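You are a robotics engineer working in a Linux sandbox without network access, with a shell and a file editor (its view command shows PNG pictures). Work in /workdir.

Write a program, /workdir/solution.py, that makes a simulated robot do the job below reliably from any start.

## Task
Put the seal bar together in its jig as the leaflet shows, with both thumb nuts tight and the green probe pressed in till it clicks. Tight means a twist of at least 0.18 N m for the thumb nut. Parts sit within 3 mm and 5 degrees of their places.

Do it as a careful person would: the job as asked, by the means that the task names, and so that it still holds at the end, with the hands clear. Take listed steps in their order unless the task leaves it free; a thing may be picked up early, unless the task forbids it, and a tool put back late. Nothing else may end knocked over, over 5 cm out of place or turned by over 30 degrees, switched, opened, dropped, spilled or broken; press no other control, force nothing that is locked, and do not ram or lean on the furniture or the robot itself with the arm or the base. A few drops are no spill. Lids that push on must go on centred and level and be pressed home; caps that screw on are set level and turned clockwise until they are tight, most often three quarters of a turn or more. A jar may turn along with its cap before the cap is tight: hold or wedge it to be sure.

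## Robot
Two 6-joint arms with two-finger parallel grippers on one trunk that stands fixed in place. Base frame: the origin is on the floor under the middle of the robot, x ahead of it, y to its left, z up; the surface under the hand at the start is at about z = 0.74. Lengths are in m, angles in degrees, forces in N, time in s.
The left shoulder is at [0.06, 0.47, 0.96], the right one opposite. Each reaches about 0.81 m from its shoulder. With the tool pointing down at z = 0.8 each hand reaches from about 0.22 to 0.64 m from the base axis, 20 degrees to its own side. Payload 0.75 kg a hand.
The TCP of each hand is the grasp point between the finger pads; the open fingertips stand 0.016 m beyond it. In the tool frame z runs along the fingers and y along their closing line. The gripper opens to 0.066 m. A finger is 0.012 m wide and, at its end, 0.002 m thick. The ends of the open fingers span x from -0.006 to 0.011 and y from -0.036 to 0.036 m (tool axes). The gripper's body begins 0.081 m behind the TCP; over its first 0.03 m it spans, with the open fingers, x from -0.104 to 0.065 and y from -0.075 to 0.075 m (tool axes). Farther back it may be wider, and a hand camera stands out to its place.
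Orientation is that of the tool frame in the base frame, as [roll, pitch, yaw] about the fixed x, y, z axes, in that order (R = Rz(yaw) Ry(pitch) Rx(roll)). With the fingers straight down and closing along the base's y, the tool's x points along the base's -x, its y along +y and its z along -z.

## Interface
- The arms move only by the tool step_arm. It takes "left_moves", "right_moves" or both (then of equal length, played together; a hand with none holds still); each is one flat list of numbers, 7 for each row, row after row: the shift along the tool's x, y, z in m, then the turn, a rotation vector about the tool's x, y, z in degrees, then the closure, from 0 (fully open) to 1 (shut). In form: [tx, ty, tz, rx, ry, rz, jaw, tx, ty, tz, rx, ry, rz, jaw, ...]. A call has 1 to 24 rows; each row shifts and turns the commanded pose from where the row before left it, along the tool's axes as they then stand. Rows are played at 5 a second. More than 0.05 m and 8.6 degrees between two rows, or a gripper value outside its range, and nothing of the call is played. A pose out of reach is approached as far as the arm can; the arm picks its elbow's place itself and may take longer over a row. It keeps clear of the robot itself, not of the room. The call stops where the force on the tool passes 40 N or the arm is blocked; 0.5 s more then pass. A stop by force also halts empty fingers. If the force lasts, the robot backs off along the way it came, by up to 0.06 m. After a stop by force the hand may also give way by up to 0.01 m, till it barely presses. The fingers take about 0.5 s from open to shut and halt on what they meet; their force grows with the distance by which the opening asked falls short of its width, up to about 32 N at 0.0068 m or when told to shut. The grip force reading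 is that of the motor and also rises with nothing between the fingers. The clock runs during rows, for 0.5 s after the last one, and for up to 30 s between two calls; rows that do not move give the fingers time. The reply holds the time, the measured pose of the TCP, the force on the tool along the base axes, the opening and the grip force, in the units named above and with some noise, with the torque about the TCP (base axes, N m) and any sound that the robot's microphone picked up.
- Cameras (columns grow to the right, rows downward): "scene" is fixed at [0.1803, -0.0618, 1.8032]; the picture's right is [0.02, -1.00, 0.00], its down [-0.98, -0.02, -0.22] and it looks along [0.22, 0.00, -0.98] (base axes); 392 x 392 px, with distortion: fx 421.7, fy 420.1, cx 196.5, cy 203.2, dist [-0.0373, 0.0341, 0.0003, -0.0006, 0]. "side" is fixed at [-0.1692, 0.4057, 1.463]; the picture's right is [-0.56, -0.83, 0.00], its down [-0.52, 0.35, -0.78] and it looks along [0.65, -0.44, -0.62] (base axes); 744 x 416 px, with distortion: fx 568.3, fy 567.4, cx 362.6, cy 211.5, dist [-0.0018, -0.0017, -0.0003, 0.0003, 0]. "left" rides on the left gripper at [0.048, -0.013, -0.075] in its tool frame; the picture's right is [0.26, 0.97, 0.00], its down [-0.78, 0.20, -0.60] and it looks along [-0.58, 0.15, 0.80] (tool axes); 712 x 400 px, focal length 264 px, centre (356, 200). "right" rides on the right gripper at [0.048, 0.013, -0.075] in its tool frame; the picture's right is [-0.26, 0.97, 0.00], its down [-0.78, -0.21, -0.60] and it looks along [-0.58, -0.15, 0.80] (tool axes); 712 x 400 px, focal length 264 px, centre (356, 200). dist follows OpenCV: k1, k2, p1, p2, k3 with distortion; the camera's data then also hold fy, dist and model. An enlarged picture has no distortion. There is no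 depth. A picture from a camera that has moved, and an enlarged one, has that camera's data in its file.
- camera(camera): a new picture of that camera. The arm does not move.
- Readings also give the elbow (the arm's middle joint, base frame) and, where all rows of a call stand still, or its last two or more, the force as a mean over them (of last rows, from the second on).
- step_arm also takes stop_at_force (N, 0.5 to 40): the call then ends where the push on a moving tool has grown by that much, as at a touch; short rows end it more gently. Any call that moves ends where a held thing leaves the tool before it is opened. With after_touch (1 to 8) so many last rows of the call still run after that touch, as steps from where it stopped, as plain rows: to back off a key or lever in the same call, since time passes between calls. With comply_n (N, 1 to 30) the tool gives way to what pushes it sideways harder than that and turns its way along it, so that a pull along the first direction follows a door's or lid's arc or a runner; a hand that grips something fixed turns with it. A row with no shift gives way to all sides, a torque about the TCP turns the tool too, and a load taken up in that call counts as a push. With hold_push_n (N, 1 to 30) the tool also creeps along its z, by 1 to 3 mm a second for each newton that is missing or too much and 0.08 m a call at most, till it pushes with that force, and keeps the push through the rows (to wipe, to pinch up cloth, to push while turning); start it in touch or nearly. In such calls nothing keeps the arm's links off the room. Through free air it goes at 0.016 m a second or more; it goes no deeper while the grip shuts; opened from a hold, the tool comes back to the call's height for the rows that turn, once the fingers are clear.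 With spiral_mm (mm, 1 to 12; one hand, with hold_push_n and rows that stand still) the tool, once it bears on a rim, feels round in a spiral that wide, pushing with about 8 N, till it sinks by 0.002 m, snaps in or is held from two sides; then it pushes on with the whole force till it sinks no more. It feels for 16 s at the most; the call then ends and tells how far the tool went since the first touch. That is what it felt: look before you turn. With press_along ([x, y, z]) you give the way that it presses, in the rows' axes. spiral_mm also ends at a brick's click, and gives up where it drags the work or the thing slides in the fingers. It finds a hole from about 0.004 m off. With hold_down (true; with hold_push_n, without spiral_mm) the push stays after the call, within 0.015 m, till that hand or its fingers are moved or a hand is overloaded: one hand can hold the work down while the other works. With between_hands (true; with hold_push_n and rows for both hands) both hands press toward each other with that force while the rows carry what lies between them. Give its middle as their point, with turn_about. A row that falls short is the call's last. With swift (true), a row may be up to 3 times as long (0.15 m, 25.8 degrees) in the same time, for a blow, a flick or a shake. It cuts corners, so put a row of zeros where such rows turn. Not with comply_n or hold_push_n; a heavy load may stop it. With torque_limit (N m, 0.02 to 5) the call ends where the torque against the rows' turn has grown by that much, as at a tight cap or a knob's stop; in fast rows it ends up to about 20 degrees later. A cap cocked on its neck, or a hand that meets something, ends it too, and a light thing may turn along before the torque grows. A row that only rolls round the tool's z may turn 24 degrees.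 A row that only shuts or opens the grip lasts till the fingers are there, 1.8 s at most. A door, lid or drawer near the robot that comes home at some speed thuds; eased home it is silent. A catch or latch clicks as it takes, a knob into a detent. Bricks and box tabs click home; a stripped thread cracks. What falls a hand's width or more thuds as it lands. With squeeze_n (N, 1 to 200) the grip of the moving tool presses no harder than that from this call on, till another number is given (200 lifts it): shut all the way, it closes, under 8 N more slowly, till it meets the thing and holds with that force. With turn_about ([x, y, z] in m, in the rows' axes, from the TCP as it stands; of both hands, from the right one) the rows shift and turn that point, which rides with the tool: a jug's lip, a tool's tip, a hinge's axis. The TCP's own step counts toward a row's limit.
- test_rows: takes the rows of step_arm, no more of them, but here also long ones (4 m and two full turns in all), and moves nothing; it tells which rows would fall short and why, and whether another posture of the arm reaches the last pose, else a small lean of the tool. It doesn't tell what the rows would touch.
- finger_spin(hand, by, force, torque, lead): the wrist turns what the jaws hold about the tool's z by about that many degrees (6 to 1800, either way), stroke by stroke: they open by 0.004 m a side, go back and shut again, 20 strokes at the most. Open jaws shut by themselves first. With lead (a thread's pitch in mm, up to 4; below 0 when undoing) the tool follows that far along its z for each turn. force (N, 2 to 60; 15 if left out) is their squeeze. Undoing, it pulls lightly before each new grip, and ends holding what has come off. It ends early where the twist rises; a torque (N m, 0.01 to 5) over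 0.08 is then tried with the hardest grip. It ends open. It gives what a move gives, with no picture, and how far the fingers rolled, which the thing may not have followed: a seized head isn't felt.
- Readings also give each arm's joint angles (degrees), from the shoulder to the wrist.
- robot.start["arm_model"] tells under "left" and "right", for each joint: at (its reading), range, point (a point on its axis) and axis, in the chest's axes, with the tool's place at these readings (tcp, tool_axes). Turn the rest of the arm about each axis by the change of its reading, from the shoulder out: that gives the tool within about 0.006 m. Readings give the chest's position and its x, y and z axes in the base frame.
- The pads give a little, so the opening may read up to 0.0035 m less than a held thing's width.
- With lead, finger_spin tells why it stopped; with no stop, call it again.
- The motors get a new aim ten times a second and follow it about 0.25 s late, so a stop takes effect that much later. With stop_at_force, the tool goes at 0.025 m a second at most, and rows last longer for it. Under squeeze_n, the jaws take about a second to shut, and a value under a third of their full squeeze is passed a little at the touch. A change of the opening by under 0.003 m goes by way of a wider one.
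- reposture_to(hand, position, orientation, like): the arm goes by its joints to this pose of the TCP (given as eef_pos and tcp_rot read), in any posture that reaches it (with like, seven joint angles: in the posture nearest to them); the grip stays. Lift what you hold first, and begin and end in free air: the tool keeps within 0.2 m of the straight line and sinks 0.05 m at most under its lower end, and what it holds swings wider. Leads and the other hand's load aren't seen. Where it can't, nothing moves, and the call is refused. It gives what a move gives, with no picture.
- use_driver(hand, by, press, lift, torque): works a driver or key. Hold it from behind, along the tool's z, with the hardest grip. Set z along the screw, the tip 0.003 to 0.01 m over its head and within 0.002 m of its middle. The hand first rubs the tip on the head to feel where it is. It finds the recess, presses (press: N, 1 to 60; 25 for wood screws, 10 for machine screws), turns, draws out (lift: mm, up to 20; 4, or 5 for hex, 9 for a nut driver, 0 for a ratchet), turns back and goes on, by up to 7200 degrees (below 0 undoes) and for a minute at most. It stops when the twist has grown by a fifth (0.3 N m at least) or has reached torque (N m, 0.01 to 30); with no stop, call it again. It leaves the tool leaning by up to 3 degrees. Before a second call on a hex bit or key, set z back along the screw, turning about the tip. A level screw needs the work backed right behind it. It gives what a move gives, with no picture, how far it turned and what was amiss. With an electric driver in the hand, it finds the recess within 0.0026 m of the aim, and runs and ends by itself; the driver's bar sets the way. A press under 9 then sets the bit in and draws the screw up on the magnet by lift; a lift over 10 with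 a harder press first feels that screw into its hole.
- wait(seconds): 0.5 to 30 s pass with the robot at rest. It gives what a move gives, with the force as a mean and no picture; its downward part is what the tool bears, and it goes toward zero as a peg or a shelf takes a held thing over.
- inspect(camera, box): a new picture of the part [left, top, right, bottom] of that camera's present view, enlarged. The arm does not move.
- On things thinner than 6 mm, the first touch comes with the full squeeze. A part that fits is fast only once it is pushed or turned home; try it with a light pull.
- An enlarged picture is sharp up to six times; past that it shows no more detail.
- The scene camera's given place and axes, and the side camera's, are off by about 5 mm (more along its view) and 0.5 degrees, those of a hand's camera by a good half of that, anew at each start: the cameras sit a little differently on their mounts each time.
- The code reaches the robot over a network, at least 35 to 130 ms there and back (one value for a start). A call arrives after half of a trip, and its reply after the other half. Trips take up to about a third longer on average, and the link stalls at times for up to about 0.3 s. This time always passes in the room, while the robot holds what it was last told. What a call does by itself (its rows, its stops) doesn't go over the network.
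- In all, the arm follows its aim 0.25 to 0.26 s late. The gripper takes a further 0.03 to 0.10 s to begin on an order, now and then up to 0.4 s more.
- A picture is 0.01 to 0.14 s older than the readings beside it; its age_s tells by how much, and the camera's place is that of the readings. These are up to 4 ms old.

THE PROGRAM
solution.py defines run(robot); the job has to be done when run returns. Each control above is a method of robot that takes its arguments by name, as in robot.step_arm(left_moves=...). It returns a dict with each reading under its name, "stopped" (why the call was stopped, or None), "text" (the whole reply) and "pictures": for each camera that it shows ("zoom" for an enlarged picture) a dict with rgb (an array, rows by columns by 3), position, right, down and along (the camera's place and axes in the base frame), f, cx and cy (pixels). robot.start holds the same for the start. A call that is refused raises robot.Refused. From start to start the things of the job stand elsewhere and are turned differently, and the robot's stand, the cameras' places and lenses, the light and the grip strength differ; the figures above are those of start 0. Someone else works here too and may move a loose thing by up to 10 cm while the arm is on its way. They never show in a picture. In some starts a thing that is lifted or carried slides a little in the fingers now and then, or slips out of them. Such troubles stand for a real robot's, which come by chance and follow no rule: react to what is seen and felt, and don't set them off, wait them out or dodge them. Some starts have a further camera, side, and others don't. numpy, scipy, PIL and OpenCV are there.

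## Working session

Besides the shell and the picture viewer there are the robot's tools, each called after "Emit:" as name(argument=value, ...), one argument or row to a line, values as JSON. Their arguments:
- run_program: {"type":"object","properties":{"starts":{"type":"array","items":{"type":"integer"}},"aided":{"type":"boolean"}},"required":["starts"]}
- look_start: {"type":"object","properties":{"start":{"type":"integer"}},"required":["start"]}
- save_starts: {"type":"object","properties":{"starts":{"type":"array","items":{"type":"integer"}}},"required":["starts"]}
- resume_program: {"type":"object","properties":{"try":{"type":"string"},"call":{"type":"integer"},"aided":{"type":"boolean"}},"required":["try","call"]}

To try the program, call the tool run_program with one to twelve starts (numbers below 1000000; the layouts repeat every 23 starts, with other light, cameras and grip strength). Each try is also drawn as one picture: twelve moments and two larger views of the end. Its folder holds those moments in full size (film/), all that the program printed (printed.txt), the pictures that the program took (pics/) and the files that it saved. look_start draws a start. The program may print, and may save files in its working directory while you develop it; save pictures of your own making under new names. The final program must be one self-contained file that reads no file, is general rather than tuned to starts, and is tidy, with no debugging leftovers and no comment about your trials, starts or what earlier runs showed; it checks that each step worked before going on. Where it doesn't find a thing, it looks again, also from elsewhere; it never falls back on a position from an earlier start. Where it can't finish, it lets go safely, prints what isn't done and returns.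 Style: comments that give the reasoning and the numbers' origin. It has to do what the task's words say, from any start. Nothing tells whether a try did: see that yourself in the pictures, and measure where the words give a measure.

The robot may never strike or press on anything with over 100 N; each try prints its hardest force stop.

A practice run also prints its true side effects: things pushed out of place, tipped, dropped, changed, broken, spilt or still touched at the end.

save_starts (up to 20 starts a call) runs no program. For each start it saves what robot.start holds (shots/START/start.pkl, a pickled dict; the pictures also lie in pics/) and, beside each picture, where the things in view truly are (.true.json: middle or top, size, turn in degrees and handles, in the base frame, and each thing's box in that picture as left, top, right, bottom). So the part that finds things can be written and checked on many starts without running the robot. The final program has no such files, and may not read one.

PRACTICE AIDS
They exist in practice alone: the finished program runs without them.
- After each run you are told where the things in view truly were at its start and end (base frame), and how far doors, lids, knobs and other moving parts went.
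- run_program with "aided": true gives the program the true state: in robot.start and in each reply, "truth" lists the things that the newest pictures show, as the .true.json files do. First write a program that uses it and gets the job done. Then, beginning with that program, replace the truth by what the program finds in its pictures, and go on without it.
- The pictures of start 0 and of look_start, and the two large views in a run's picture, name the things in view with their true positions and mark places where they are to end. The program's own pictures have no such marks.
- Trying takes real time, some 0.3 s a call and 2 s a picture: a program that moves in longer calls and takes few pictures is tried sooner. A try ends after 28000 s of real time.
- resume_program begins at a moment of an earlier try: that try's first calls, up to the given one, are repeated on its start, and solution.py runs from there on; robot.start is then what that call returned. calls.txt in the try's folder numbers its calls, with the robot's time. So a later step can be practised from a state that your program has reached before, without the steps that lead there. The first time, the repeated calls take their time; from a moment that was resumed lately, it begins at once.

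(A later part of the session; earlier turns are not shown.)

```bash
cd /workdir && sed -n 1,380p src/h_job.py
```

```text
# ---------------------------------------------------------------- the job

RACK_SEAT = 20 * MM                             # height of a heater's axis in the rack
STROKE_OPENING = 0.04                           # 6 mm clear of a nut on either side
# Views of the bar that bend each joint differently: azimuth, tilt, roll and distance.
FIRST_LOOKS = ((0, 30, 0, 0.3), (0, 30, 0, 0.24), (30, 45, 0, 0.22), (-25, 40, 60, 0.2),
               (30, 35, 140, 0.2), (30, 35, -140, 0.2), (-20, 30, -70, 0.2))


class Part:
    """A part that is not on its seat yet."""

    def __init__(self, kind, pose, fallen=False):
        self.kind, self.pose, self.fallen = kind, pose, fallen

    def solids(self):
        return self.kind.shape.solids_at(self.pose)


class Load:
    """A part in a hand; held is its pose in the tool's frame."""

    def __init__(self, arm, kind, held):
        self.arm, self.kind, self.held = arm, kind, held

    @property
    def pose(self):
        return self.arm.pose @ self.held

    def tool_for(self, pose, up=0):
        return shifted(pose, up * EZ) @ inv(self.held)


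def ray_up(shot, T):
    """The step toward the camera that raises a thing by 1."""
    ray = shot.pose[:3, 3] - T[:3, 3]
    return ray / ray[2]


def on_bench(kind, pose, up=EZ):
    """One camera judges depth badly; but no part reaches below the bench top."""
    return shifted(pose, max(0, TABLE - apply(pose, kind.skin)[:, 2].min()) * up)


def above(tool, up, back=0):
    """So many mm up from a pose of the tool and back along it.  The way is square to the
    closing line, so the open fingers slide past what is between them."""
    return shifted(tool, (up * unit(EZ - tool[2, 1] * tool[:3, 1]) - back * tool[:3, 2]) * MM)


class Job:
    def __init__(self, robot):
        self.robot = robot
        self.arms = [Arm(robot, name) for name in ("left", "right")]
        self.eyes = Eyes(robot, {arm.name: arm for arm in self.arms})
        self.unplaced = [(kind, seat) for kind in (HEATER, CLAMP, PLATE, NUT, PROBE) for seat in kind.seats]
        self.stack = BAR                        # the bar with all that is on it
        self.standing = []                      # a nut or the probe that is on it but not yet home
        self.bar = self.free = None
        self.fixtures = {}                      # the poses of the rack and the stand
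        self.loose = []
        self.load = None
        self.at_bar = None                      # where the part in work was last known over the bar
        self.in_work, self.mishaps = None, 0    # its kind, and how often it has given trouble
        self.hints = []                         # poses in which it has been since
        self.latest = self.earlier = None       # the scene camera's pictures, now and before it was lifted
        # Till the bench has been seen, all on it is taken to be a hand's width high.
        self.bench = Relief(np.full(GRID.shape[:2], TABLE + 0.1, np.float32))

    # -- what lies where

    def solids(self, *but):
        if self.bar is None:
            return []
        fixed = [solid for shape, pose in self.fixtures.items() for solid in shape.solids_at(pose)]
        loose = [solid for part in self.loose if part not in but for solid in part.solids()]
        return self.stack.solids_at(self.bar) + self.standing + fixed + loose

    def ground(self, *but):
        return self.bench.plus(self.solids(*but))

    def misfit(self, kind, target, pose):
        """How a part lies against its target, whichever way round: mm and degrees in the bar's axes."""
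        target, pose = inv(self.bar) @ target, inv(self.bar) @ pose
        miss = min((offset(target @ turn, pose) for turn in kind.turns), key=lambda miss: norm(miss[3:]))
        return np.r_[miss[:3] / MM, deg(miss[3:]) * [1, kind is not HEATER, kind not in (NUT, PROBE)]]

    def other(self, arm):
        return self.arms[arm is self.arms[0]]

    def parked(self, arm):
        return norm(arm.pose[:3, 3] - (0.27, -0.47 * arm.side, 1.03)) < 0.04

    def park(self, *arms):
        """Take hands out of the scene camera's view of the parts, the higher one first.  Folded up
        so, an arm lags in other ways than at work, and nothing is to be learnt from that."""
        for arm in sorted(arms, key=lambda arm: -arm.pose[2, 3]):
            if not self.parked(arm):
                arm.travel(frame((0.27, -0.47 * arm.side, 1.03), leaning(0, 0)), self.ground(), pace=35, free=False,
                           beside=self.other(arm).solids() * (self.bar is not None))

    def find(self, kind, count, camera, shots):
        """Add parts of a kind that lie on the bench to the loose ones, till there are so many."""
        for guess in candidates(kind.shape, kind.rest, shots, kind.yaws, count + 7):
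            found = [part for part in self.loose if part.kind is kind]
            if len(found) >= count:
                break
            if kind is HEATER and RACK in self.fixtures and norm((guess - self.fixtures[RACK])[:2, 3]) < 0.06:
                guess = shifted(guess, (RACK_SEAT - kind.rest[2, 3]) * ray_up(shots[0], guess))
            if min(s.distance(np.r_[guess[:2, 3], TABLE + 5 * MM]) for s in BAR.solids_at(self.bar)) < 2 * MM:
                continue
            shot = self.eyes.close_up(camera, apply(guess, kind.shape.patches[:, :3]))
            # The plate often leans on a rest.
            sigma = spread((4, 4, 0.5), (7, 7, 3)) if kind is PLATE else spread((3, 3, 0.1), (0.1, 0.1, 3))
            fit = locate(kind.shape, shifted(guess, 4 * MM * ray_up(shot, guess) * (kind is PLATE)), [shot], sigma)
            new = all(norm((fit.pose - part.pose)[:3, 3]) > 12 * MM for part in found)
            if new and fit.share > (0.25 if kind is PROBE else 0.48):
                self.loose.append(Part(kind, on_bench(kind, fit.pose, ray_up(shot, fit.pose))))

    def find_fallen(self, kind, count, shots):
        """After a mishap a part may lie any way up and on other things.  Seek it where the scene
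        has changed, and measure it from two sides unless it lies as parts usually do."""
        usual = [part for part in self.loose if part.kind is kind]
        self.loose = [part for part in self.loose if part.kind is not kind]
        ground, solids = self.ground(), self.solids()
        news = [shot.news(earlier) for shot, earlier in zip(shots, self.earlier)]
        guesses = candidates(kind.shape, kind.rest, news, kind.yaws, 3) + [part.pose for part in usual]
        guesses += candidates(kind.shape, kind.rest, shots, kind.yaws, count + 1) * (len(usual) < count)
        places = [[pose] + ways_to_lie(kind, pose, ray_up(shots[0], pose), ground) for pose in guesses]
        seen = []
        for poses in places + [[pose] for pose in self.hints[-2:]]:
            shot = self.eyes.close_up("scene", apply(poses[-1], kind.skin), 25 * MM)
            sigma = spread((4, 4, 1.5), (3, 3, 12) if kind is NUT else (5, 5, 3))
            fit = best(locate(kind.shape, pose, [shot], sigma, apply(pose, kind.middle), solids) for pose in poses)
            seen.append((fit, poses, shot))
        filled = [seat for seat in kind.seats if all(seat is not empty for _, empty in self.unplaced)]
        taken = [apply(self.bar @ seat, kind.middle) for seat in filled]
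        for fit, poses, shot in sorted(seen, key=lambda s: -s[0].found * s[0].share):
            middle = apply(fit.pose, kind.middle)
            if len(taken) == len(kind.seats) or fit.share < (0.25 if kind is PROBE else 0.35):
                break
            if all(norm((middle - other)[:2]) > kind.width for other in taken):
                same = [part for part in usual if abs(self.misfit(kind, part.pose, fit.pose)).max() < 5]
                part = same[0] if same and self.mishaps < 2 else self.examine(kind, [fit.pose] + poses, shot)
                if part:
                    part.fallen = not same
                    self.loose.append(part)
                    taken.append(middle)

    def examine(self, kind, poses, from_above):
        """Measure a part that is in one of these poses, adding a view from the side."""
        arm = self.arms[int(poses[0][1, 3] < self.bar[1, 3])]
        self.watch(arm, kind, poses[0])
        if norm((poses[0] - self.bar)[:3, 3]) < 0.15:
            self.eyes.sight(arm, self.stack, self.bar, kind.shape.solids_at(poses[0]))
        shots = [self.eyes.close_up(arm.name, apply(poses[0], kind.skin), 25 * MM), from_above]
        self.park(arm)
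        sigma, solids = spread((4, 4, 6), (6, 6, 12 if kind is NUT else 3)), self.solids()
        fit = best(locate(kind.shape, pose, shots, sigma, apply(pose, kind.middle), solids) for pose in poses)
        dprint('EXAMINED', kind.name, round(fit.share, 2), fit.found, apply(fit.pose, kind.middle) * 1e3, fit.pose[:3, 1].round(2), fit.pose[:3, 2].round(2))
        if fit.share > 0.4:
            self.hints.append(fit.pose)
            return Part(kind, on_bench(kind, fit.pose))
        return None

    def survey(self):
        """Find the parts that are still to go on, and what else stands in the way."""
        self.park(*self.arms)
        shots = self.eyes.overview()
        self.latest = [shot.rgb for shot in shots]
        self.earlier = self.earlier or self.latest
        self.fixtures = {}
        for shape in RACK, STAND:
            fits = [locate(shape, guess, shots, spread((3, 3, 0.1), (0.1, 0.1, 3)))
                    for guess in candidates(shape, frame(), shots, range(0, 180, 4), 2)]
            if fits and best(fits).share > 0.45:
                self.fixtures[shape] = best(fits).pose
        kinds, self.loose = [kind for kind, _ in self.unplaced], []
        for kind in dict.fromkeys(kinds):
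            self.find(kind, kinds.count(kind), "scene", shots)
        count = kinds.count(self.in_work)
        if count and (self.mishaps or sum(part.kind is self.in_work for part in self.loose) < count):
            self.find_fallen(self.in_work, count, shots)
        self.bench, self.free = relief(shots, self.bar, self.solids())
        dprint('SURVEY', [(p.kind.name + '!' * p.fallen, ((p.pose - self.bar)[:3, 3] / MM).round().tolist()) for p in self.loose])

    def look_round(self, kind):
        """Seek a part with the hands' cameras, where the scene camera does not see it."""
        for arm, (ahead, aside) in product(self.arms, ((0.06, 0.05), (0, 0.28), (-0.14, 0.1))):
            point = self.bar[:3, 3] + (ahead, -aside * arm.side, 0)
            pose = arm.looking_at(point, heading(point - shoulder(arm.side)), 25, 0, 0.3)
            if all(part.kind is not kind for part in self.loose) and arm.room(arm.joints_for(pose)) > 0:
                self.park(self.other(arm))
                arm.opening = WIDEST
                arm.travel(pose, self.ground())
                self.find(kind, 1, arm.name, [self.eyes.shot(arm.name)])

    def begin(self):
        """Find everything, and let each arm learn its errors by looking at the bar from several
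        postures, the first ones well clear of everything."""
        self.park(*self.arms)
        if self.bar is None:
            self.bar = self.eyes.find_bar()
        self.survey()
        middle, ground = apply(self.bar, [0, -0.014, 0.03]), self.ground()
        for arm in self.arms:
            azimuth, tips_found = heading(middle - shoulder(arm.side)), False
            for aside, tilt, roll, distance in FIRST_LOOKS:
                pose = arm.looking_at(middle, azimuth + aside * arm.side, tilt, roll, distance)
                if arm.room(arm.joints_for(pose)) > 0:
                    arm.travel(pose, ground)
                    tips_found = tips_found or self.eyes.find_fingertips(arm)
                    dprint('TIPS', arm.name, tips_found, (arm.mount - arm.given_mount)[:3, 3] * 1e3)
                    self.eyes.sight(arm, self.stack, self.bar)
            self.park(arm)
            if len(arm.sightings) < 2 or not tips_found:
                raise Trouble("the " + arm.name + " hand's camera does not make out the bar and the fingers")

    # -- picking up

    def plan(self, parts, seat, direct):
        """The part to take next and its move: if direct, to the seat where one grip gets it there;
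        else to a better place on the bench.  That is also worth while where the grip would be poor
        (a good one has a mark of 30): pinched near its end, the heavy clamp droops and jams."""
        plans = [(plan_move(self.arms, p.kind, p.pose, seat, self.ground(p), self.mishaps), p) for p in parts if direct]
        mark = max((move.mark for move, _ in plans if move), default=-np.inf)
        if mark < 15:
            detours = [(plan_detour(self.arms, p.kind, p.pose, seat, self.ground(p), self.free, self.mishaps,
                                    least=mark + 12), p) for p in parts]
            plans = detours if any(move for move, _ in detours) else plans
        if not any(move for move, _ in plans):
            raise Trouble("no hand can take it")
        return max((plan for plan in plans if plan[0]), key=lambda plan: plan[0].mark)

    def approach(self, parts, seat, direct):
        """Bring a hand over one of the parts, and measure that part with the hand's camera."""
        for _ in range(4):
            move, part = self.plan(parts, seat, direct)
            arm, kind, expected = move.arm, part.kind, part.pose
            self.park(self.other(arm))
            arm.opening = move.opening
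            # From here the camera sees what the fingers are to pinch.
            hovers = [above(move.pick, 25, back) for back in (30, 15, 0)]
            arm.travel(max(hovers, key=lambda pose: min(0, arm.room(arm.joints_for(pose)))), self.ground())
            shot = self.eyes.close_up(arm.name, apply(expected, kind.skin), 15 * MM)
            tilt = 6 if kind is PLATE else 0.7
            sigma = spread((4, 4, 3 if kind is PLATE else 1.5), (tilt, tilt, 3))
            fit = locate_part(kind, expected, [shot], sigma, self.solids(part))
            # The two cameras agree to 7 mm on a part that no one has moved.
            if fit.share < 0.45 or norm((fit.pose - expected)[:2, 3]) > 12 * MM:
                raise Trouble("it is no longer where it was")
            part.pose = on_bench(kind, fit.pose, ray_up(shot, fit.pose) / 2)
            move.pick = part.pose @ inv(expected) @ move.pick
            # The room round the fingers was judged for the expected pose.
            if (abs(offset(expected, part.pose)) < spread((6, 6, 2.5), (2, 2, 5))).all():
                return move, part
            part.pose = on_bench(kind, part.pose)
        raise Trouble("it does not lie still")

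    def pick(self, parts, seat, direct=True):
        """Pinch one of the parts and lift it.  Returns where it is to go."""
        self.in_work = parts[0].kind
        move, part = self.approach(parts, seat, direct)
        arm, kind = move.arm, part.kind
        dprint('MOVE', kind.name, arm.name, round(move.mark), 'direct' if move.target is seat else move.target[:3, 3], deg(arm.joints_for(move.pick)).round(), inv(part.pose) @ move.pick[:, 3])
        arm.settle(above(move.pick, 20), 1.5)
        # Someone may have moved it meanwhile, and a finger would land on it.
        shot = self.eyes.close_up(arm.name, apply(part.pose, kind.skin))
        if locate(kind.shape, part.pose, [shot], spread(1.5, 1), solids=self.solids(part)).share < 0.35:
            raise Trouble("it is no longer where it was")
        arm.move(move.pick, 5, free=False)
        arm.settle(move.pick, 1.2)
        arm.relax()
        dprint('   at pick', show(move.pick, arm.pose), arm.upthrust)
        if norm((arm.pose - move.pick)[:3, 3]) > 5 * MM:
            raise Trouble("the hand does not get down to it")
        held = inv(arm.pose) @ part.pose
        arm.grip(0, 5)
        dprint('   gap', arm.gap, 'held', held[:3, 3] * 1e3)
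        if not -4.5 * MM < arm.gap - kind.width < 2 * MM:
            raise Trouble("the fingers missed it")
        self.loose.remove(part)
        self.earlier = self.latest
        self.hints += [part.pose] * part.fallen
        self.load = Load(arm, kind, shifted(held, -held[1, 3] * EY))
        # A part that hangs on a stud must come off it straight.
        lowest = self.ground().clearance(part.pose, kind.skin, 1) if part.fallen else 0
        arm.move(shifted(arm.pose, np.clip(5 * MM - lowest, 25 * MM, 50 * MM) * EZ), 5)
        self.look_at_load()
        return move.target

    def feel_load(self):
        if self.load.arm.gap < self.load.kind.width - 4.5 * MM:
            raise Trouble("it slipped out")

    def look_at_load(self):
        """Measure the part in the fingers: it can slide between the pads and swivel on them."""
        arm, kind = self.load.arm, self.load.kind
        self.feel_load()
        shot = self.eyes.close_up(arm.name, apply(self.load.pose, kind.skin))
        shot.pose = arm.mount
        fits = []
        for slide, swivel in ((2, 4), (5, 12)):
            if not fits or fits[0].share < 0.6:
                sigma = spread((slide, 0.7, slide), (1.5, swivel, 1.5))
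                fits.append(locate(kind.shape, self.load.held, [shot], sigma, 10 * MM * EZ))
        self.load.held = best(fits).pose

    # -- putting down

    def carry(self, target):
        """Bring the load over the target.  Returns the lowest pose to which the hand can take it."""
        load, ground = self.load, self.ground()
        marks, tools = rate_place(load.arm, load.kind, inv(load.held)[None], target, ground, grace=1.9)
        dprint('   place mark', marks, 'raised', (tools[0] @ load.held - target)[2, 3] * 1e3)
        if not np.isfinite(marks[0]):
            raise Trouble("it cannot be set down as it is held")
        goal = tools[0] @ load.held
        up = target[2, 3] + load.kind.above + 12 * MM - goal[2, 3]
        load.arm.travel(load.tool_for(goal, up), ground, apply(load.held, load.kind.skin), pace=15)
        self.look_at_load()
        return goal

    def let_go(self, arm):
        """Open the fingers a little and draw them away, first straight up."""
        self.load = None
        arm.relax()
        arm.grip(min(WIDEST, arm.gap + 8 * MM), 4)
        there = arm.pose
        for pose in shifted(there, 25 * MM * EZ), shifted(there, 25 * MM * EZ - 30 * MM * there[:3, 2]):
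            if arm.room(arm.line(pose)).min() > -3:
                arm.move(pose, 6)

    def put_down(self, spot):
        """Lay the load on the bench."""
        goal, load = self.carry(spot), self.load
        load.arm.settle(load.tool_for(goal, 10 * MM), 2)
        load.arm.sink(load.tool_for(goal, -5 * MM), 4)
        self.loose.append(Part(load.kind, load.pose))
        self.hints.append(load.pose)
        self.let_go(load.arm)

    def lay_down(self):
        """Be rid of the load: level if the grip allows it, else as it hangs in the upright hand."""
        arm, kind, held, ground = self.load.arm, self.load.kind, self.load.held, self.ground()
        places = spots(kind, self.load.pose, self.free, ground, self.bar)
        for spot in places:
            if np.isfinite(rate_place(arm, kind, inv(held)[None], spot, ground)[0][0]):
                return self.put_down(spot)
        points = np.vstack([apply(held, kind.skin), skin(fingers(arm.gap), 5)])
        for spot in places:
            tool = frame(spot[:3, 3], leaning(heading(spot[:3, 3] - shoulder(arm.side)), 10))
            tool = shifted(tool, -ground.clearance(tool, points, 1) * EZ)
            if arm.room(arm.joints_for(tool)) > 3:
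                arm.travel(shifted(tool, 20 * MM * EZ), ground, points, pace=15)
                arm.sink(tool, 4)
                return self.let_go(arm)
        raise Trouble("there is no place to lay it down")

    def make_room(self):
        """Move those parts now that the growing stack would put out of the hands' reach."""
        for _ in range(len(self.unplaced)):
            self.survey()
            stack, doomed = [], [(part, self.bar @ part.kind.seats[0]) for part in self.loose if part.fallen]
            for kind, seat in self.unplaced:
                doomed += [(part, self.bar @ seat) for part in self.loose if part.kind is kind
                           and not can_take(self.arms, kind, part.pose, self.ground(part).plus(stack))
                           and can_take(self.arms, kind, part.pose, self.ground(part))]
                # The stack counts as 15 mm higher, to leave room for a second try after a slip.
                stack += kind.shape.solids_at(shifted(self.bar @ seat, 15 * MM * EZ))
            if not doomed:
                return
            self.put_down(self.pick([doomed[0][0]], doomed[0][1], direct=False))

    # -- fitting a part to the bar

    def watch(self, watcher, kind, pose):
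        """Bring a free hand to where it sees a part at the bar."""
```

```bash
cd /workdir && sed -n 380,700p src/h_job.py
```

```text
        """Bring a free hand to where it sees a part at the bar."""
        ground, other = self.ground().plus(kind.shape.solids_at(pose)), self.other(watcher).solids()
        watcher.opening = WIDEST
        lookout = self.eyes.lookout(watcher, kind.shape, pose, self.stack, self.bar, ground.plus(other))
        watcher.travel(lookout, ground, beside=other)
        watcher.relax()

    def look_at_bar(self, kind, pose):
        """Pictures of a part at the bar, from the scene camera and the hands that are out."""
        points, load = apply(pose, kind.skin), kind.shape.solids_at(pose)
        # The plate has play on the studs, so the stud or hole itself has the last word.
        guide = self.stack.around(self.unplaced[0][1][:3, 3], 5 * MM) if kind.proud else None
        shots = []
        for arm in self.arms:
            if not self.parked(arm):
                far = norm(arm.pose[:3, 3] - pose[:3, 3]) > 0.09
                shots += self.eyes.sight(arm, self.stack, self.bar, load, points if far and guide else None, guide)[-1:]
        if not shots:
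            raise Trouble("the hands' cameras do not make out the bar")
        return shots + [self.eyes.close_up("scene", points)]

    def measure(self, kind, poses, shots, doubt):
        """Measure a part at the bar, to be expected within so many mm and degrees of one of the poses."""
        fits = []
        for wider, pose in product((1, 3), poses):
            if wider == 1 or max(fit.share for fit in fits) < 0.5:
                sigma = wider * spread(doubt, doubt)
                fits.append(locate_part(kind, pose, shots, sigma, self.stack.solids_at(self.bar)))
        return best(fits)

    def measure_load(self):
        """Measure the load against the bar.  Returns by how much it is not where it was thought."""
        load = self.load
        load.arm.relax()
        self.feel_load()
        shots = self.look_at_bar(load.kind, load.pose)
        fit, thought = self.measure(load.kind, [load.pose], shots, 1.5), load.pose
        if fit.share < 0.35:
            raise Trouble("the cameras do not make it out in the hand")
        load.held, self.at_bar = inv(load.arm.pose) @ fit.pose, fit.pose
        return norm((fit.pose - thought)[:3, 3])

    def lower(self, goal, left, enough):
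        """Lower the load till it is within enough of its goal.  Where it catches on an edge it is
        lifted a little and tried again, each time to another side; the holes have 1 mm of play."""
        arm, drift = self.load.arm, np.zeros(3)
        leads = arm.sag, arm.slack
        for aside in [0 * EX, 0 * EX, *0.9 * ring(EZ, 4), *1.9 * ring(EZ, 6)]:
            # A stud that holds the load back must not be taken for lag in the joints.
            arm.sag, arm.slack = leads
            aim = shifted(self.load.tool_for(goal), MM * aside - 0.6 * drift)
            arm.settle(shifted(aim, (left + 2.5 * MM) * EZ), 0.5)
            left = arm.sink(aim, 3)
            drift = (arm.pose - aim)[:3, 3] * [1, 1, 0]
            self.feel_load()
            if left < enough:
                return True
            dprint('   CAUGHT', left * 1e3)
        return False

    def lift_off(self):
        """Draw the load up off the bar, and return whether it came.  One that has wedged on the
        studs is let go there, for it is the hand that holds it cocked."""
        load = self.load
        top = (self.bar @ self.unplaced[0][1])[2, 3] + load.kind.above + 12 * MM
        try:
            load.arm.move(shifted(load.arm.pose, max(0, top - load.pose[2, 3]) * EZ), 5)
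        except Trouble:
            self.let_go(load.arm)
            return False
        self.at_bar = None
        return True

    def insert(self, target):
        """Set the load on its seat, and let go once the cameras show it there."""
        load = self.load
        arm, kind = load.arm, load.kind
        for lengthwise in (0.6, 1, 1.4):
            goal = self.carry(target)
            self.at_bar = load.pose
            clear = target[2, 3] + kind.above - goal[2, 3]
            self.watch(self.other(arm), kind, load.pose)
            for up in (9, 4, 4, 4):
                arm.settle(load.tool_for(goal, clear + up * MM), 1)
                moved = self.measure_load()
                dprint('   over', self.misfit(kind, target, load.pose).round(1))
                if up == 4 and moved < 1.5 * MM:
                    break
            checkpoint(self, kind.name + '_over')
            # With 1.1 mm of play in holes 16 mm deep, the clamp wedges at 4 degrees.
            if kind is CLAMP and abs(self.misfit(kind, target, load.pose)[3:5]).max() > 3:
                raise Trouble("it does not hang level")
            lowest = max((goal - target)[2, 3], kind.proud - MM)
            goal = shifted(goal, (lowest - (goal - target)[2, 3]) * EZ)
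            # 18 mm down the studs a slab is past their step, and more tries would only wedge it.
            enough = max(max(kind.proud, kind.fall, lowest) + 2.5 * MM, kind.above - 18 * MM) - lowest
            if self.lower(goal, target[2, 3] + kind.above - goal[2, 3], enough):
                # Studs and holes guide the others.  A heater falls free, and has 1 mm of play lengthwise;
                # where the arm cannot creep so finely, a fingertip draws it in afterwards.
                for _ in range(4 if kind is HEATER else 1):
                    self.measure_load()
                    miss = self.misfit(kind, target, load.pose)
                    dprint('   before release', miss.round(1))
                    highest = (lowest + enough) / MM + 2
                    bounds = (1.5, lengthwise, 13.5, 2, 2, 1.2) if kind is HEATER else (3, 3, highest, 6, 6, 3)
                    if (abs(miss) < bounds).all():
                        return self.let_go(arm)
                    if kind is HEATER:
                        arm.settle(load.tool_for(goal, (load.pose - goal)[2, 3] + MM), 0.5)
            if not self.lift_off():
                return
            self.park(self.other(arm))
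            self.look_at_load()
        raise Trouble("it does not go on")

    def on_seat(self, kind, target, pose):
        """Only its height tells that a part is off its stud, for sideways one view may err by 3 mm."""
        bounds = (2, 5, 4.5, 4, 4, 1.8) if kind is HEATER else (4.5, 4.5, kind.proud / 2 / MM + 3.5, 4, 4, 3)
        return (abs(self.misfit(kind, shifted(target, kind.proud / 2 * EZ), pose)) < bounds).all()

    def seated(self, kind, target):
        """Measure a part that no hand holds.  Returns its pose if it is on its seat, where it may
        still stand proud.  Before it is given up, it is looked at from two more sides."""
        expected = [shifted(target, up * EZ) for up in {kind.proud, 0}]
        for look in range(3):
            out = [arm for arm in self.arms if not self.parked(arm)]
            if look or len(out) < 2:
                nearer_side = self.arms[int(target[1, 3] < 0)]
                far = max(out, key=lambda arm: norm((arm.pose - target)[:3, 3]), default=nearer_side)
                self.watch(self.other(far) if len(out) == 1 else far, kind, expected[0])
            shots = self.look_at_bar(kind, shifted(target, kind.proud / 2 * EZ))
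            fit = self.measure(kind, expected, shots, 2)
            dprint('SEATED', kind.name, self.misfit(kind, target, fit.pose).round(1), round(fit.share, 2))
            if fit.share > 0.42 and self.on_seat(kind, target, fit.pose):
                return fit.pose
            fit = best([fit, self.measure(kind, [self.at_bar], shots, 3)])
            if fit.share > 0.55 and look:
                break
        self.at_bar, self.standing = None, []
        self.hints.append(fit.pose)
        raise Trouble("it is not on its seat")

    def fetch(self, kind):
        """Bring a part to a seat, by way of the bench where one grip will not do.  One that has
        fallen goes first, and stays where it is if it has fallen into a seat."""
        for _ in range(5):
            self.in_work = kind
            self.survey()
            self.look_round(kind)
            parts = [part for part in self.loose if part.kind is kind]
            if not parts:
                raise Trouble("it is not in view")
            if kind is CLAMP and abs(parts[0].pose[2, 2]) > 0.5:
                parts[0].pose = self.eyes.right_way_up(parts[0].pose)
            for part, (k, (other, seat)) in product(parts, enumerate(self.unplaced)):
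                if other is kind and self.on_seat(kind, self.bar @ seat, part.pose):
                    self.unplaced.insert(0, self.unplaced.pop(k))
                    self.loose.remove(part)
                    self.at_bar = part.pose
                    return
            target = self.bar @ self.unplaced[0][1]
            destination = self.pick([part for part in parts if part.fallen] or parts, target)
            if destination is target:
                return self.insert(target)
            self.put_down(destination)
        raise Trouble("no grip gets it to the bar")

    def fit_next(self):
        """Put the next part on the bar, and work on it till the cameras show it all the way down."""
        if self.at_bar is None:
            self.fetch(self.unplaced[0][0])
        kind, seat = self.unplaced[0]
        target = self.bar @ seat
        worked = not kind.proud
        for _ in range(5):
            pose = self.seated(kind, target)
            miss = self.misfit(kind, target, pose)
            if worked and miss[2] + (90 * abs(rad(miss[3])) if kind is HEATER else 0) < 2.2:
                self.stack, self.standing, self.at_bar = self.stack.plus(kind.shape, seat), [], None
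                del self.unplaced[0]
                return
            self.standing = kind.shape.solids_at(pose if kind is HEATER else shifted(target, miss[2] * MM * EZ))
            checkpoint(self, kind.name + '_standing')
            if kind is HEATER:
                self.draw_in(pose, miss[1])
            elif kind is NUT:
                self.tighten(target)
            else:
                self.press(shifted(target, miss[2] * MM * EZ), kind)
            self.standing, worked = [], True
        raise Trouble("it does not go all the way down")

    # -- turning and pressing home

    def touch(self, point):
        """Set shut fingertips on a point on top of the standing part."""
        ground = self.ground()
        arm, tool = plan_press(self.arms, point, ground)
        self.park(self.other(arm))
        arm.opening = 0
        arm.travel(shifted(tool, 25 * MM * EZ), ground)
        self.eyes.sight(arm, self.stack, self.bar, self.standing)
        arm.settle(shifted(tool, 5 * MM * EZ), 1)
        arm.sink(shifted(tool, -4 * MM * EZ), 2)
        return arm, tool

    def draw_in(self, pose, miss):
        """A heater that misses its seat lengthwise by 1 mm has its ceramic end high; a fingertip draws it in."""
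        arm, _ = self.touch(apply(pose, [0, 0.014, 0]) + 6.25 * MM * EZ)
        arm.move(shifted(arm.pose, -(miss + 2 * np.sign(miss)) * MM * self.bar[:3, 1] - 5 * MM * EZ), 1, free=False)
        arm.move(shifted(arm.pose, 30 * MM * EZ), 5)

    def feel_twist(self, arm, path):
        """Turn the nut slowly, 4 degrees at a time, and return the greatest twist that it bore.
        The same steps with open fingers show the joints' own friction.  The fingers open while
        still wound up, for a hand that springs back would undo the nut."""
        readings = []
        for opening in (STROKE_OPENING, 0):
            arm.retrace(path)
            arm.follow(path[1:2], 25)
            arm.grip(opening, 4)
            readings.append([])
            for k, q in enumerate(path[2:12]):
                arm.follow([q], 25, free=False)
                readings[-1].append(arm.twist - (readings[0][k] if opening == 0 else 0))
                if opening == 0 and readings[1][-1] > 0.36:
                    break
        dprint('   twist', np.round(readings[0], 2), np.round(readings[1], 2))
        arm.grip(STROKE_OPENING, 4)
        return max(readings[1])

    def tighten(self, target):
        """Run a nut down its six turns of 1 mm, stroke by stroke, till it bears 0.27 N m:
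        the 0.18 asked for and twice the readings' scatter."""
        ground = self.ground()
        arm, tools = plan_stroke(self.arms, target, ground)
        dprint('STROKE', arm.name, len(tools) * 4, deg(arm.joints_for(tools[[0, -1]])).round().tolist())
        self.park(self.other(arm))
        arm.opening = STROKE_OPENING
        for tool in tools[-1], tools[0]:
            arm.travel(shifted(tool, 30 * MM * EZ), ground)
            self.eyes.sight(arm, self.stack, self.bar, self.standing)
        arm.move(shifted(tools[0], 2 * MM * EZ), 5)
        arm.settle(tools[0], 1.5)
        path, turns = arm.joints_for(tools), 0
        while True:
            arm.grip(0)
            if not -4.5 * MM < arm.gap - NUT.width < 2 * MM:
                raise Trouble("the fingers missed the nut")
            dprint('      from', show(tools[0], arm.pose))
            # Friction lets the hand stray 5 mm upward, which would lift a nut whose thread has not yet taken.
            stopped = arm.follow(path[1:], 25, free=False, bear=4 if turns < 1.5 else 0, torque_limit=0.3)
            turns += 4 * arm.index_on(path) / 360
            dprint('   stroke', round(turns, 2), arm.twist, arm.gap, show(tools[-1], arm.pose), bool(stopped))
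            arm.grip(STROKE_OPENING)
            if (stopped or turns > 6.5) and self.feel_twist(arm, path) > 0.27:
                return self.let_go(arm)
            if turns > 9:
                raise Trouble("the nut does not get tight")
            turns += 0.1 * bool(stopped)
            arm.retrace(path)

    def press(self, pose, kind):
        """Press a part down from above.  The probe snaps home at about 10 N; in the pinch it
        would swivel and jam."""
        top = np.r_[pose[:2, 3], apply(pose, kind.skin)[:, 2].max()]
        # A slab has a hole in its middle, so it is pressed beside that.
        arm, tool = self.touch(top if kind is PROBE else top + 15 * MM * pose[:3, 1])
        arm.heard = ""
        while arm.upthrust < (32 if kind is PROBE and "snap" not in arm.heard else 16):
            # A hand that has sunk so far has slid off, and aims so far ahead would make it leap.
            if arm.pose[2, 3] < tool[2, 3] - 25 * MM or arm.push(tool, 1.5) or deg(abs(arm.aim - arm.q).max()) > 9:
                break
            dprint('   push', show(tool, arm.pose), arm.upthrust)
        arm.move(shifted(tool, 25 * MM * EZ), 5)

    # -- the whole

    def withdraw(self):
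        """Lay down what a hand holds, and take both hands away."""
        load = self.load
        if load and load.arm.gap > load.kind.width - 4.5 * MM:
            if self.at_bar is None or self.lift_off():
                self.park(self.other(load.arm))
                self.lay_down()
        self.load = None
        for arm in self.arms:
            if arm.pose[2, 3] < TABLE + 0.14:
                self.let_go(arm)
        self.park(*self.arms)

    def attempt(self, name, step, tries=8):
        """Try a step till it works.  A picture that shows nothing of use can end a fit in a ValueError."""
        self.in_work, self.hints, self.earlier = None, [], None
        for self.mishaps in range(tries):
            try:
                if self.mishaps:
                    self.withdraw()
                step()
                return True
            except (Trouble, self.robot.Refused, ValueError) as trouble:
                print(f"While {name}: {trouble}")
                checkpoint(self, 'trouble')
        return False

    def work(self):
        going = self.attempt("finding the parts", self.begin) and self.attempt("making room", self.make_room)
        while going and self.unplaced:
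            checkpoint(self, 'left%d' % len(self.unplaced))
            going = self.attempt("fitting the " + self.unplaced[0][0].name, self.fit_next)
        if not self.attempt("taking the hands away", self.withdraw):
            print("The hands are not clear.")
        left = ", ".join(kind.name for kind, _ in self.unplaced)
        print("Not fitted: " + left if left else "The seal bar is put together.")


def run(robot):
    Job(robot).work()
```

```bash
cd /workdir && cat src/d_arm.py && grep -n -B3 -A6 "DECK" src/c_shapes.py
```

```text
# ---------------------------------------------------------------- the arms
# Link lengths follow from robot.start["arm_model"].  The joints are waist, shoulder, elbow,
# forearm roll, wrist pitch and tool roll, in radians about z, y, y, z, y, z.

ELBOW, FOREARM, HAND = np.array([0.0595, 0, 0.3]), 0.3, 0.1998
UPPER, STRAIGHT = norm(ELBOW), np.arctan2(ELBOW[0], ELBOW[2])
# Inside the joints' ranges, and clear of the straight elbow and the straight wrist.
LOWEST = rad([-120, -60, deg(STRAIGHT) + 9, -110, 16, -171])
HIGHEST = rad([120, 68.5, 160, 110, 120, 171])
# Half the play that friction leaves between a joint and its aim.
SLACK = rad([0.27, 0.58, 0.33, 0.13, 0.15, 0.15])
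MOST_SAG = rad([1, 3, 6, 2.5, 3.5, 2.5])        # a longer lag comes from a touch, not from the load
STIFFNESS = np.array([60, 265, 227, 80, 70, 10])  # N m per radian of lag behind the aim
WIDEST = 0.066


class Trouble(Exception):
    """A step did not work out; the job looks again and tries anew."""


def spin(axis, angles):
    return Rotation.from_rotvec(np.multiply.outer(angles, axis)).as_matrix()


def links(q, side):
    """Frames at the elbow, the wrist and the TCP, for one set of joints or a stack."""
    q0, q1, q2, q3, q4, q5 = np.asarray(q).T
    upper = spin(EZ, q0) @ spin(EY, q1)
    fore = upper @ spin(EY, q2) @ spin(EZ, q3)
    tool = fore @ spin(EY, q4) @ spin(EZ, q5)
    elbow = shoulder(side) + upper @ ELBOW
    wrist = elbow + FOREARM * fore[..., 2]
    return frame(elbow, upper), frame(wrist, fore), frame(wrist + HAND * tool[..., 2], tool)


def shoulder(side):
    return np.array([0.06, -0.47 * side, 0.96])


def solve_joints(T, side):
    """The joints, elbow up, for a pose of the TCP or a stack; out of reach the elbow is straight."""
    x, y, z = (T[..., :3, 3] - HAND * T[..., :3, 2] - shoulder(side)).T
    bend = np.arccos(np.clip((x * x + y * y + z * z - UPPER ** 2 - FOREARM ** 2) / (2 * UPPER * FOREARM), -1, 1))
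    waist = np.arctan2(y, x)
    lift = np.arctan2(np.hypot(x, y), z) - np.arctan2(FOREARM * np.sin(bend), UPPER + FOREARM * np.cos(bend))
    W = np.swapaxes(spin(EZ, waist) @ spin(EY, lift + bend), -1, -2) @ T[..., :3, :3]
    return np.stack([waist, lift - STRAIGHT, bend + STRAIGHT, np.arctan2(W[..., 1, 2], W[..., 0, 2]),
                     np.arccos(np.clip(W[..., 2, 2], -1, 1)), np.arctan2(W[..., 2, 1], -W[..., 2, 0])], -1)


def leaning(azimuth, tilt, roll=0):
    """The tool tilted from straight down toward an azimuth; at roll 0 its camera is underneath."""
    return rot(EZ, azimuth) @ rot(EY, 180 - tilt) @ rot(EZ, roll)


def jacobian(function, x):
    """How the pose function(x) moves with each number in x."""
    here = function(x)
    return np.array([offset(here, function(x + d)) for d in 1e-5 * np.eye(len(x))]).T / 1e-5


class Arm:
    """One arm.  Its poses are true ones, of the point between the fingertips' middles: the
    readings are corrected by what the hand's camera has seen of the bar."""

    # What may be off, as seen from the hand's camera: the joints' zeros, the hand on the
    # wrist, and the shoulder's place against the scene camera's idea of the bar.
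    DOUBT = np.r_[rad([1.5, 1.3, 1.3, 4, 2.5, 2.5]), spread(2, 0.3), np.array([7, 7, 3]) * MM]

    def __init__(self, robot, name):
        self.robot, self.name = robot, name
        self.side = 1 if name == "right" else -1
        self.errors, self.doubt, self.sightings = np.zeros(15), np.diag(self.DOUBT ** 2), []
        self.read(robot.start)
        self.aim, self.opening = self.q, self.gap
        self.sag, self.slack = np.zeros(6), SLACK
        self.heard = ""
        self.given_mount = inv(self.reading) @ camera_pose(robot.start["pictures"][name])
        self.mount = shifted(self.given_mount, -5 * MM * EX)

    # -- where the hand is

    def read(self, reply):
        self.reply = reply
        self.gap = reply[self.name + "_finger_gap"]
        # Friction blurs these two by 6 N and 0.2 N m; the sideways forces it drowns.
        self.upthrust, self.twist = reply[self.name + "_contact_force"][2], reply[self.name + "_moment"][2]
        # The joints are given to 0.1 degree only, a millimetre at the hand; the pose refines them.
        self.q = rad(np.delete(reply[self.name + "_joint angles"], 2)) * [self.side, 1, 1, self.side, 1, self.side]
        self.refine(self.reading, 0.03)

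    @property
    def reading(self):
        turned = Rotation.from_euler("xyz", self.reply[self.name + "_tcp_rot"], degrees=True)
        return frame(self.reply[self.name + "_eef_pos"], turned.as_matrix())

    def refine(self, reading, doubt):
        """Fit the joints, known to so many degrees, to a reading of the TCP's pose."""
        J = jacobian(lambda q: links(q, self.side)[2], self.q)
        noise = np.diag(spread(0.05, 0.03) ** 2) / rad(doubt) ** 2
        self.q = self.q + J.T @ np.linalg.solve(J @ J.T + noise, offset(links(self.q, self.side)[2], reading))

    def track(self, picture):
        """The joints creep at rest; the place given with the hand's picture tells how far."""
        self.refine(camera_pose(picture) @ inv(self.given_mount), 0.2)

    def pose_at(self, q, errors=None):
        e = self.errors if errors is None else errors
        return shifted(links(q + e[:6], self.side)[2] @ twist(e[6:12], np.zeros(3)), e[12:])

    def joints_for(self, T):
        e = self.errors
        return solve_joints(shifted(T, -e[12:]) @ inv(twist(e[6:12], np.zeros(3))), self.side) - e[:6]

    def room(self, q):
        """How far joints are from their limits, in degrees; below 0 they are beyond."""
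        q_true = q + self.errors[:6] * [0, 0, 1, 0, 0, 0]
        return deg(np.minimum(np.minimum(q, q_true) - LOWEST, HIGHEST - q).min(-1))

    @property
    def pose(self):
        return self.pose_at(self.q)

    def pose_doubt(self):
        """Standard deviations of the hand's pose."""
        J = jacobian(lambda e: self.pose_at(self.q, e), self.errors)
        return np.hypot(np.sqrt(np.diag(J @ self.doubt @ J.T)), spread(1, 0.25))

    def learn(self, true_pose, cov):
        """Take in a sighting of where the hand truly is, and fit the errors to all so far."""
        cov = cov + np.diag(spread(0.8, 0.2) ** 2)
        self.sightings.append((self.q, true_pose @ self.mount, inv(cov)))
        for _ in range(3):
            information, pull = np.diag(self.DOUBT ** -2), -self.errors / self.DOUBT ** 2
            for q, camera, weight in self.sightings:
                J = jacobian(lambda e: self.pose_at(q, e), self.errors)
                information += J.T @ weight @ J
                pull += J.T @ weight @ offset(self.pose_at(q), camera @ inv(self.mount))
            self.doubt = inv(information)
            self.errors = self.errors + self.doubt @ pull

    def solids(self, whole=True):
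        """The whole arm, or just the fingers."""
        elbow, wrist, _ = (shifted(T, self.errors[12:]) for T in links(self.q + self.errors[:6], self.side))
        rest = [UPPER_ARM.at(elbow), LOWER_ARM.at(wrist)] + [s.at(self.pose) for s in GRIPPER]
        return [s.at(self.pose) for s in fingers(self.gap)] + (rest if whole else [])

    def looking_at(self, point, azimuth, tilt, roll, distance):
        """The pose from which the camera sees a point just beyond the open fingertips."""
        R = leaning(azimuth, tilt, roll)
        return frame(point - R @ (unit([-0.25, -0.09 * self.side, 1]) * distance + self.mount[:3, 3]), R)

    # -- moving

    def divided(self, path, shift, turn):
        """The joint path, with its steps halved till none is longer than so many mm and degrees."""
        path = np.array(path)
        while True:
            poses = links(path, self.side)[2]
            steps = inv(poses[:-1]) @ poses[1:]
            turns = np.maximum(Rotation.from_matrix(steps[:, :3, :3]).magnitude(), abs(np.diff(path, axis=0)).max(1))
            long = np.flatnonzero((norm(steps[:, :3, 3], axis=1) > shift * MM) | (deg(turns) > turn))
            if len(long) == 0:
                return path
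            path = np.insert(path, long + 1, (path[long] + path[long + 1]) / 2, 0)

    def play(self, aims, **options):
        """Send joint aims as rows.  Returns why the robot stopped, if it did."""
        aims = self.divided([self.aim, *aims], 45, 8)[1:]
        for first in range(0, len(aims), 24):
            poses = links(np.vstack([self.aim, aims[first:first + 24]]), self.side)[2]
            steps = inv(poses[:-1]) @ poses[1:]
            rows = np.c_[steps[:, :3, 3], Rotation.from_matrix(steps[:, :3, :3]).as_rotvec(degrees=True),
                         [np.clip(1 - self.opening / WIDEST, 0, 1)] * len(steps)]
            self.read(self.robot.step_arm(**{self.name + "_moves": rows.ravel().tolist()}, **options))
            self.heard += "".join(line for line in self.reply["text"].splitlines() if line.startswith("heard"))
            if self.reply["stopped"]:
                self.aim = self.q
                return self.reply["stopped"]
            self.aim = aims[first:first + 24][-1]
        return None

    def lead(self, q, way):
        """Aim minus joint at which each joint begins to move the given way (1 or -1; 0 gives the
        middle of its slack).  The shoulder sags and rubs more the farther the wrist is out."""
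        out = UPPER * np.sin(q[..., 1] + STRAIGHT) + FOREARM * np.sin(q[..., 1] + q[..., 2]) - 0.42
        lead = self.sag + way * self.slack
        lead[..., 1] += rad(1.9 * way[..., 1] - 3.8) * out
        return lead

    def per_newton(self, q):
        """The change of the aims that pushes straight down with 1 N.  Aiming lower would also push
        sideways, where the arm is stiffer; so each joint gets its share."""
        return -jacobian(self.pose_at, q)[2] / STIFFNESS

    def follow(self, path, pace=20, free=True, bear=0, **options):
        """Go through joint positions at pace mm a row, on the way bearing down with so many newtons.
        What a free move falls short by corrects the leads; but joints also stick and slip by
        chance, so only a part of it is believed."""
        qs = self.divided([self.q, *path], pace, min(7.5, 0.4 * pace + 2))
        way = np.diff(qs, axis=0)
        way = np.sign(way) * (abs(way) > rad(0.03))
        aims = qs[1:] + self.lead(qs[1:], way)
        lower = [bear * self.per_newton(q) for q in qs[1:]] if bear else 0
        stopped = self.play(np.vstack([aims + lower, aims[-1]]), **options)
        if free and not stopped:
            short, way = qs[-1] - self.q, way[-1]
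            # The waist bears no weight, so only an obstacle holds it back by 15 mm.
            if abs(short[0]) * norm(self.pose[:2, 3] - shoulder(self.side)[:2]) > 15 * MM:
                self.relax()
                return "the " + self.name + " hand has met something"
            stuck = (self.q - qs[0]) * way < rad(0.05) * abs(way)
            far = abs(qs[-1] - qs[0]).max() > rad(5)
            this_way, other_way = (0.8, 0.8) if far else (np.where(stuck, 1, 0.55), np.where(stuck, 0.2, 0.25))
            slack = np.clip(self.slack + way * (this_way - other_way) * short / 2, 0.5 * SLACK, 2 * SLACK)
            self.sag = np.clip(self.sag + this_way * short - way * (slack - self.slack), -MOST_SAG, MOST_SAG)
            self.slack = slack
        return stopped

    def index_on(self, path):
        return norm(path - self.q, axis=1).argmin()

    def retrace(self, path):
        """Go back to the beginning of a path that the arm is on."""
        self.follow(path[self.index_on(path)::-1], 25)

    def line(self, goal, start=None):
        """Joint positions along the straight line to a pose."""
        start = self.pose if start is None else start
        step = offset(start, goal)
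        n = int(max(norm(step[:3]) / (10 * MM), deg(norm(step[3:])) / 5)) + 1
        return self.joints_for(np.array([between(start, goal, t) for t in span(0, 1, n + 1)[1:]]))

    def move(self, goal, pace=10, **options):
        path = self.line(goal)
        if self.room(path).min() < -3.5:
            raise Trouble("a move is out of reach")
        stopped = self.follow(path, pace, **options)
        if stopped:
            raise Trouble(stopped)

    def settle(self, goal, within):
        """Creep up to a pose till the hand is within so many mm of it sideways, counting a
        turn as it shows 50 mm from the TCP.  The height matters less.  It gives up on meeting something."""
        for _ in range(10):
            if norm(offset(self.pose, goal) * [1, 1, 0.4, 0.03, 0.03, 0.05]) < within * MM:
                break
            leads = self.sag, self.slack
            self.move(goal)
            if self.upthrust > 10:
                self.sag, self.slack = leads
                self.relax()
                break

    def sink(self, tool, step):
        """Go down toward the tool pose till it is reached or the hand stalls.  Returns what is left."""
        stalls, left, leads = 0, self.pose[2, 3] - tool[2, 3], (self.sag, self.slack)
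        while stalls < 3 and left > 0.7 * MM and self.upthrust < 8:
            goal = shifted(tool, max(left - step * MM, 0) * EZ)
            if self.room(self.joints_for(goal)) < -0.7:
                break
            self.move(goal, 3)
            before, left = left, self.pose[2, 3] - tool[2, 3]
            stalls = stalls + 1 if before - left < 0.6 * MM else 0
            # What the hand falls short by against a thing says nothing about its joints.
            leads = leads if stalls else (self.sag, self.slack)
            dprint('      sink', show(tool, self.pose), self.upthrust)
        self.sag, self.slack = leads
        return left

    def push(self, line, force):
        """Push straight down with so many newtons more, and undo any drift off the line."""
        drift = np.linalg.solve(jacobian(self.pose_at, self.q), offset(self.pose, line) * [1, 1, 0, 1, 1, 1])
        return self.play(np.array([self.aim + force * self.per_newton(self.q) + 0.7 * drift] * 2))

    def grip(self, opening, rows=3, **options):
        """Work the fingers with the arm at rest."""
        self.opening = opening
        return self.play(np.array([self.aim] * rows), **options)

    def relax(self):
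        """Put the aims in the middle of the slack, where the joints neither push nor creep."""
        self.play(np.array([self.q + self.lead(self.q, np.zeros(6))]))

    def way_to(self, goal, ground, load):
        """Joint positions that lead to a pose, lifted at both ends as far as it takes to clear the
        ground.  Only going up and down may the hand pass things as closely as it does at those ends."""
        points = np.vstack([skin(fingers(self.opening), 6), skin(GRIPPER, 12), *load])

        def clearance(a, b, radius):
            poses = self.pose_at(span(a, b, 3 + int(deg(abs(b - a).max()) / 0.7)))
            return ground.clearance(poses, points, radius).min()

        def lifts(end):
            q, inward = self.joints_for(end), unit((shoulder(self.side) - end[:3, 3]) * [1, 1, 0])
            least = min(clearance(q, q, 2), 3 * MM) - 2 * MM
            for back, up in ((0, 0), (0, 15), (0, 30), (5, 45), (10, 60), (20, 100), (60, 60), (40, 150), (120, 150)):
                lifted = self.joints_for(shifted(end, (back * inward + up * EZ) * MM))
                lifted = np.clip(lifted, LOWEST, HIGHEST) if up else q
                if clearance(lifted, lifted, 10) > 12 * MM and clearance(q, lifted, 2) > least:
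                    yield back + up, [lifted]

        ways = sorted(product(lifts(self.pose), lifts(goal)), key=lambda way: way[0][0] + way[1][0])
        for (rise, first), (fall, last) in ways:
            if clearance(*first, *last, 10) > 12 * MM:
                return first * (rise > 0) + last * (fall > 0) + [self.joints_for(goal)]
        return None

    def travel(self, goal, ground, load=(), pace=25, beside=(), **options):
        """Go to a pose with a load of points, if possible passing above the other arm's solids beside it.
        Where it starts under them, the robot itself keeps its arms apart."""
        if self.room(self.joints_for(goal)) < -2:
            raise Trouble("a pose is out of reach")
        way = self.way_to(goal, ground.plus(beside), load) or self.way_to(goal, ground, load)
        stopped = self.follow(way, pace, **options) if way else "there is no clear way for the " + self.name + " hand"
        if stopped:
            raise Trouble(stopped)
145-                  ((-107, -95), (-116, -118), (-70, -138), (-30, -140), (-30, -115), (-62, -110))])]
146-LOWER_ARM, UPPER_ARM = box((-40, 40), (-48, 48), (-330, 20)), box((-100, 40), (-55, 55), (-330, 45))
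147-BAR, RACK, STAND = make_bar(), make_rack(), make_stand()
148:DECK = box((0, 184), (-600, 600), (700, 841))   # the robot's own, in the base frame
```

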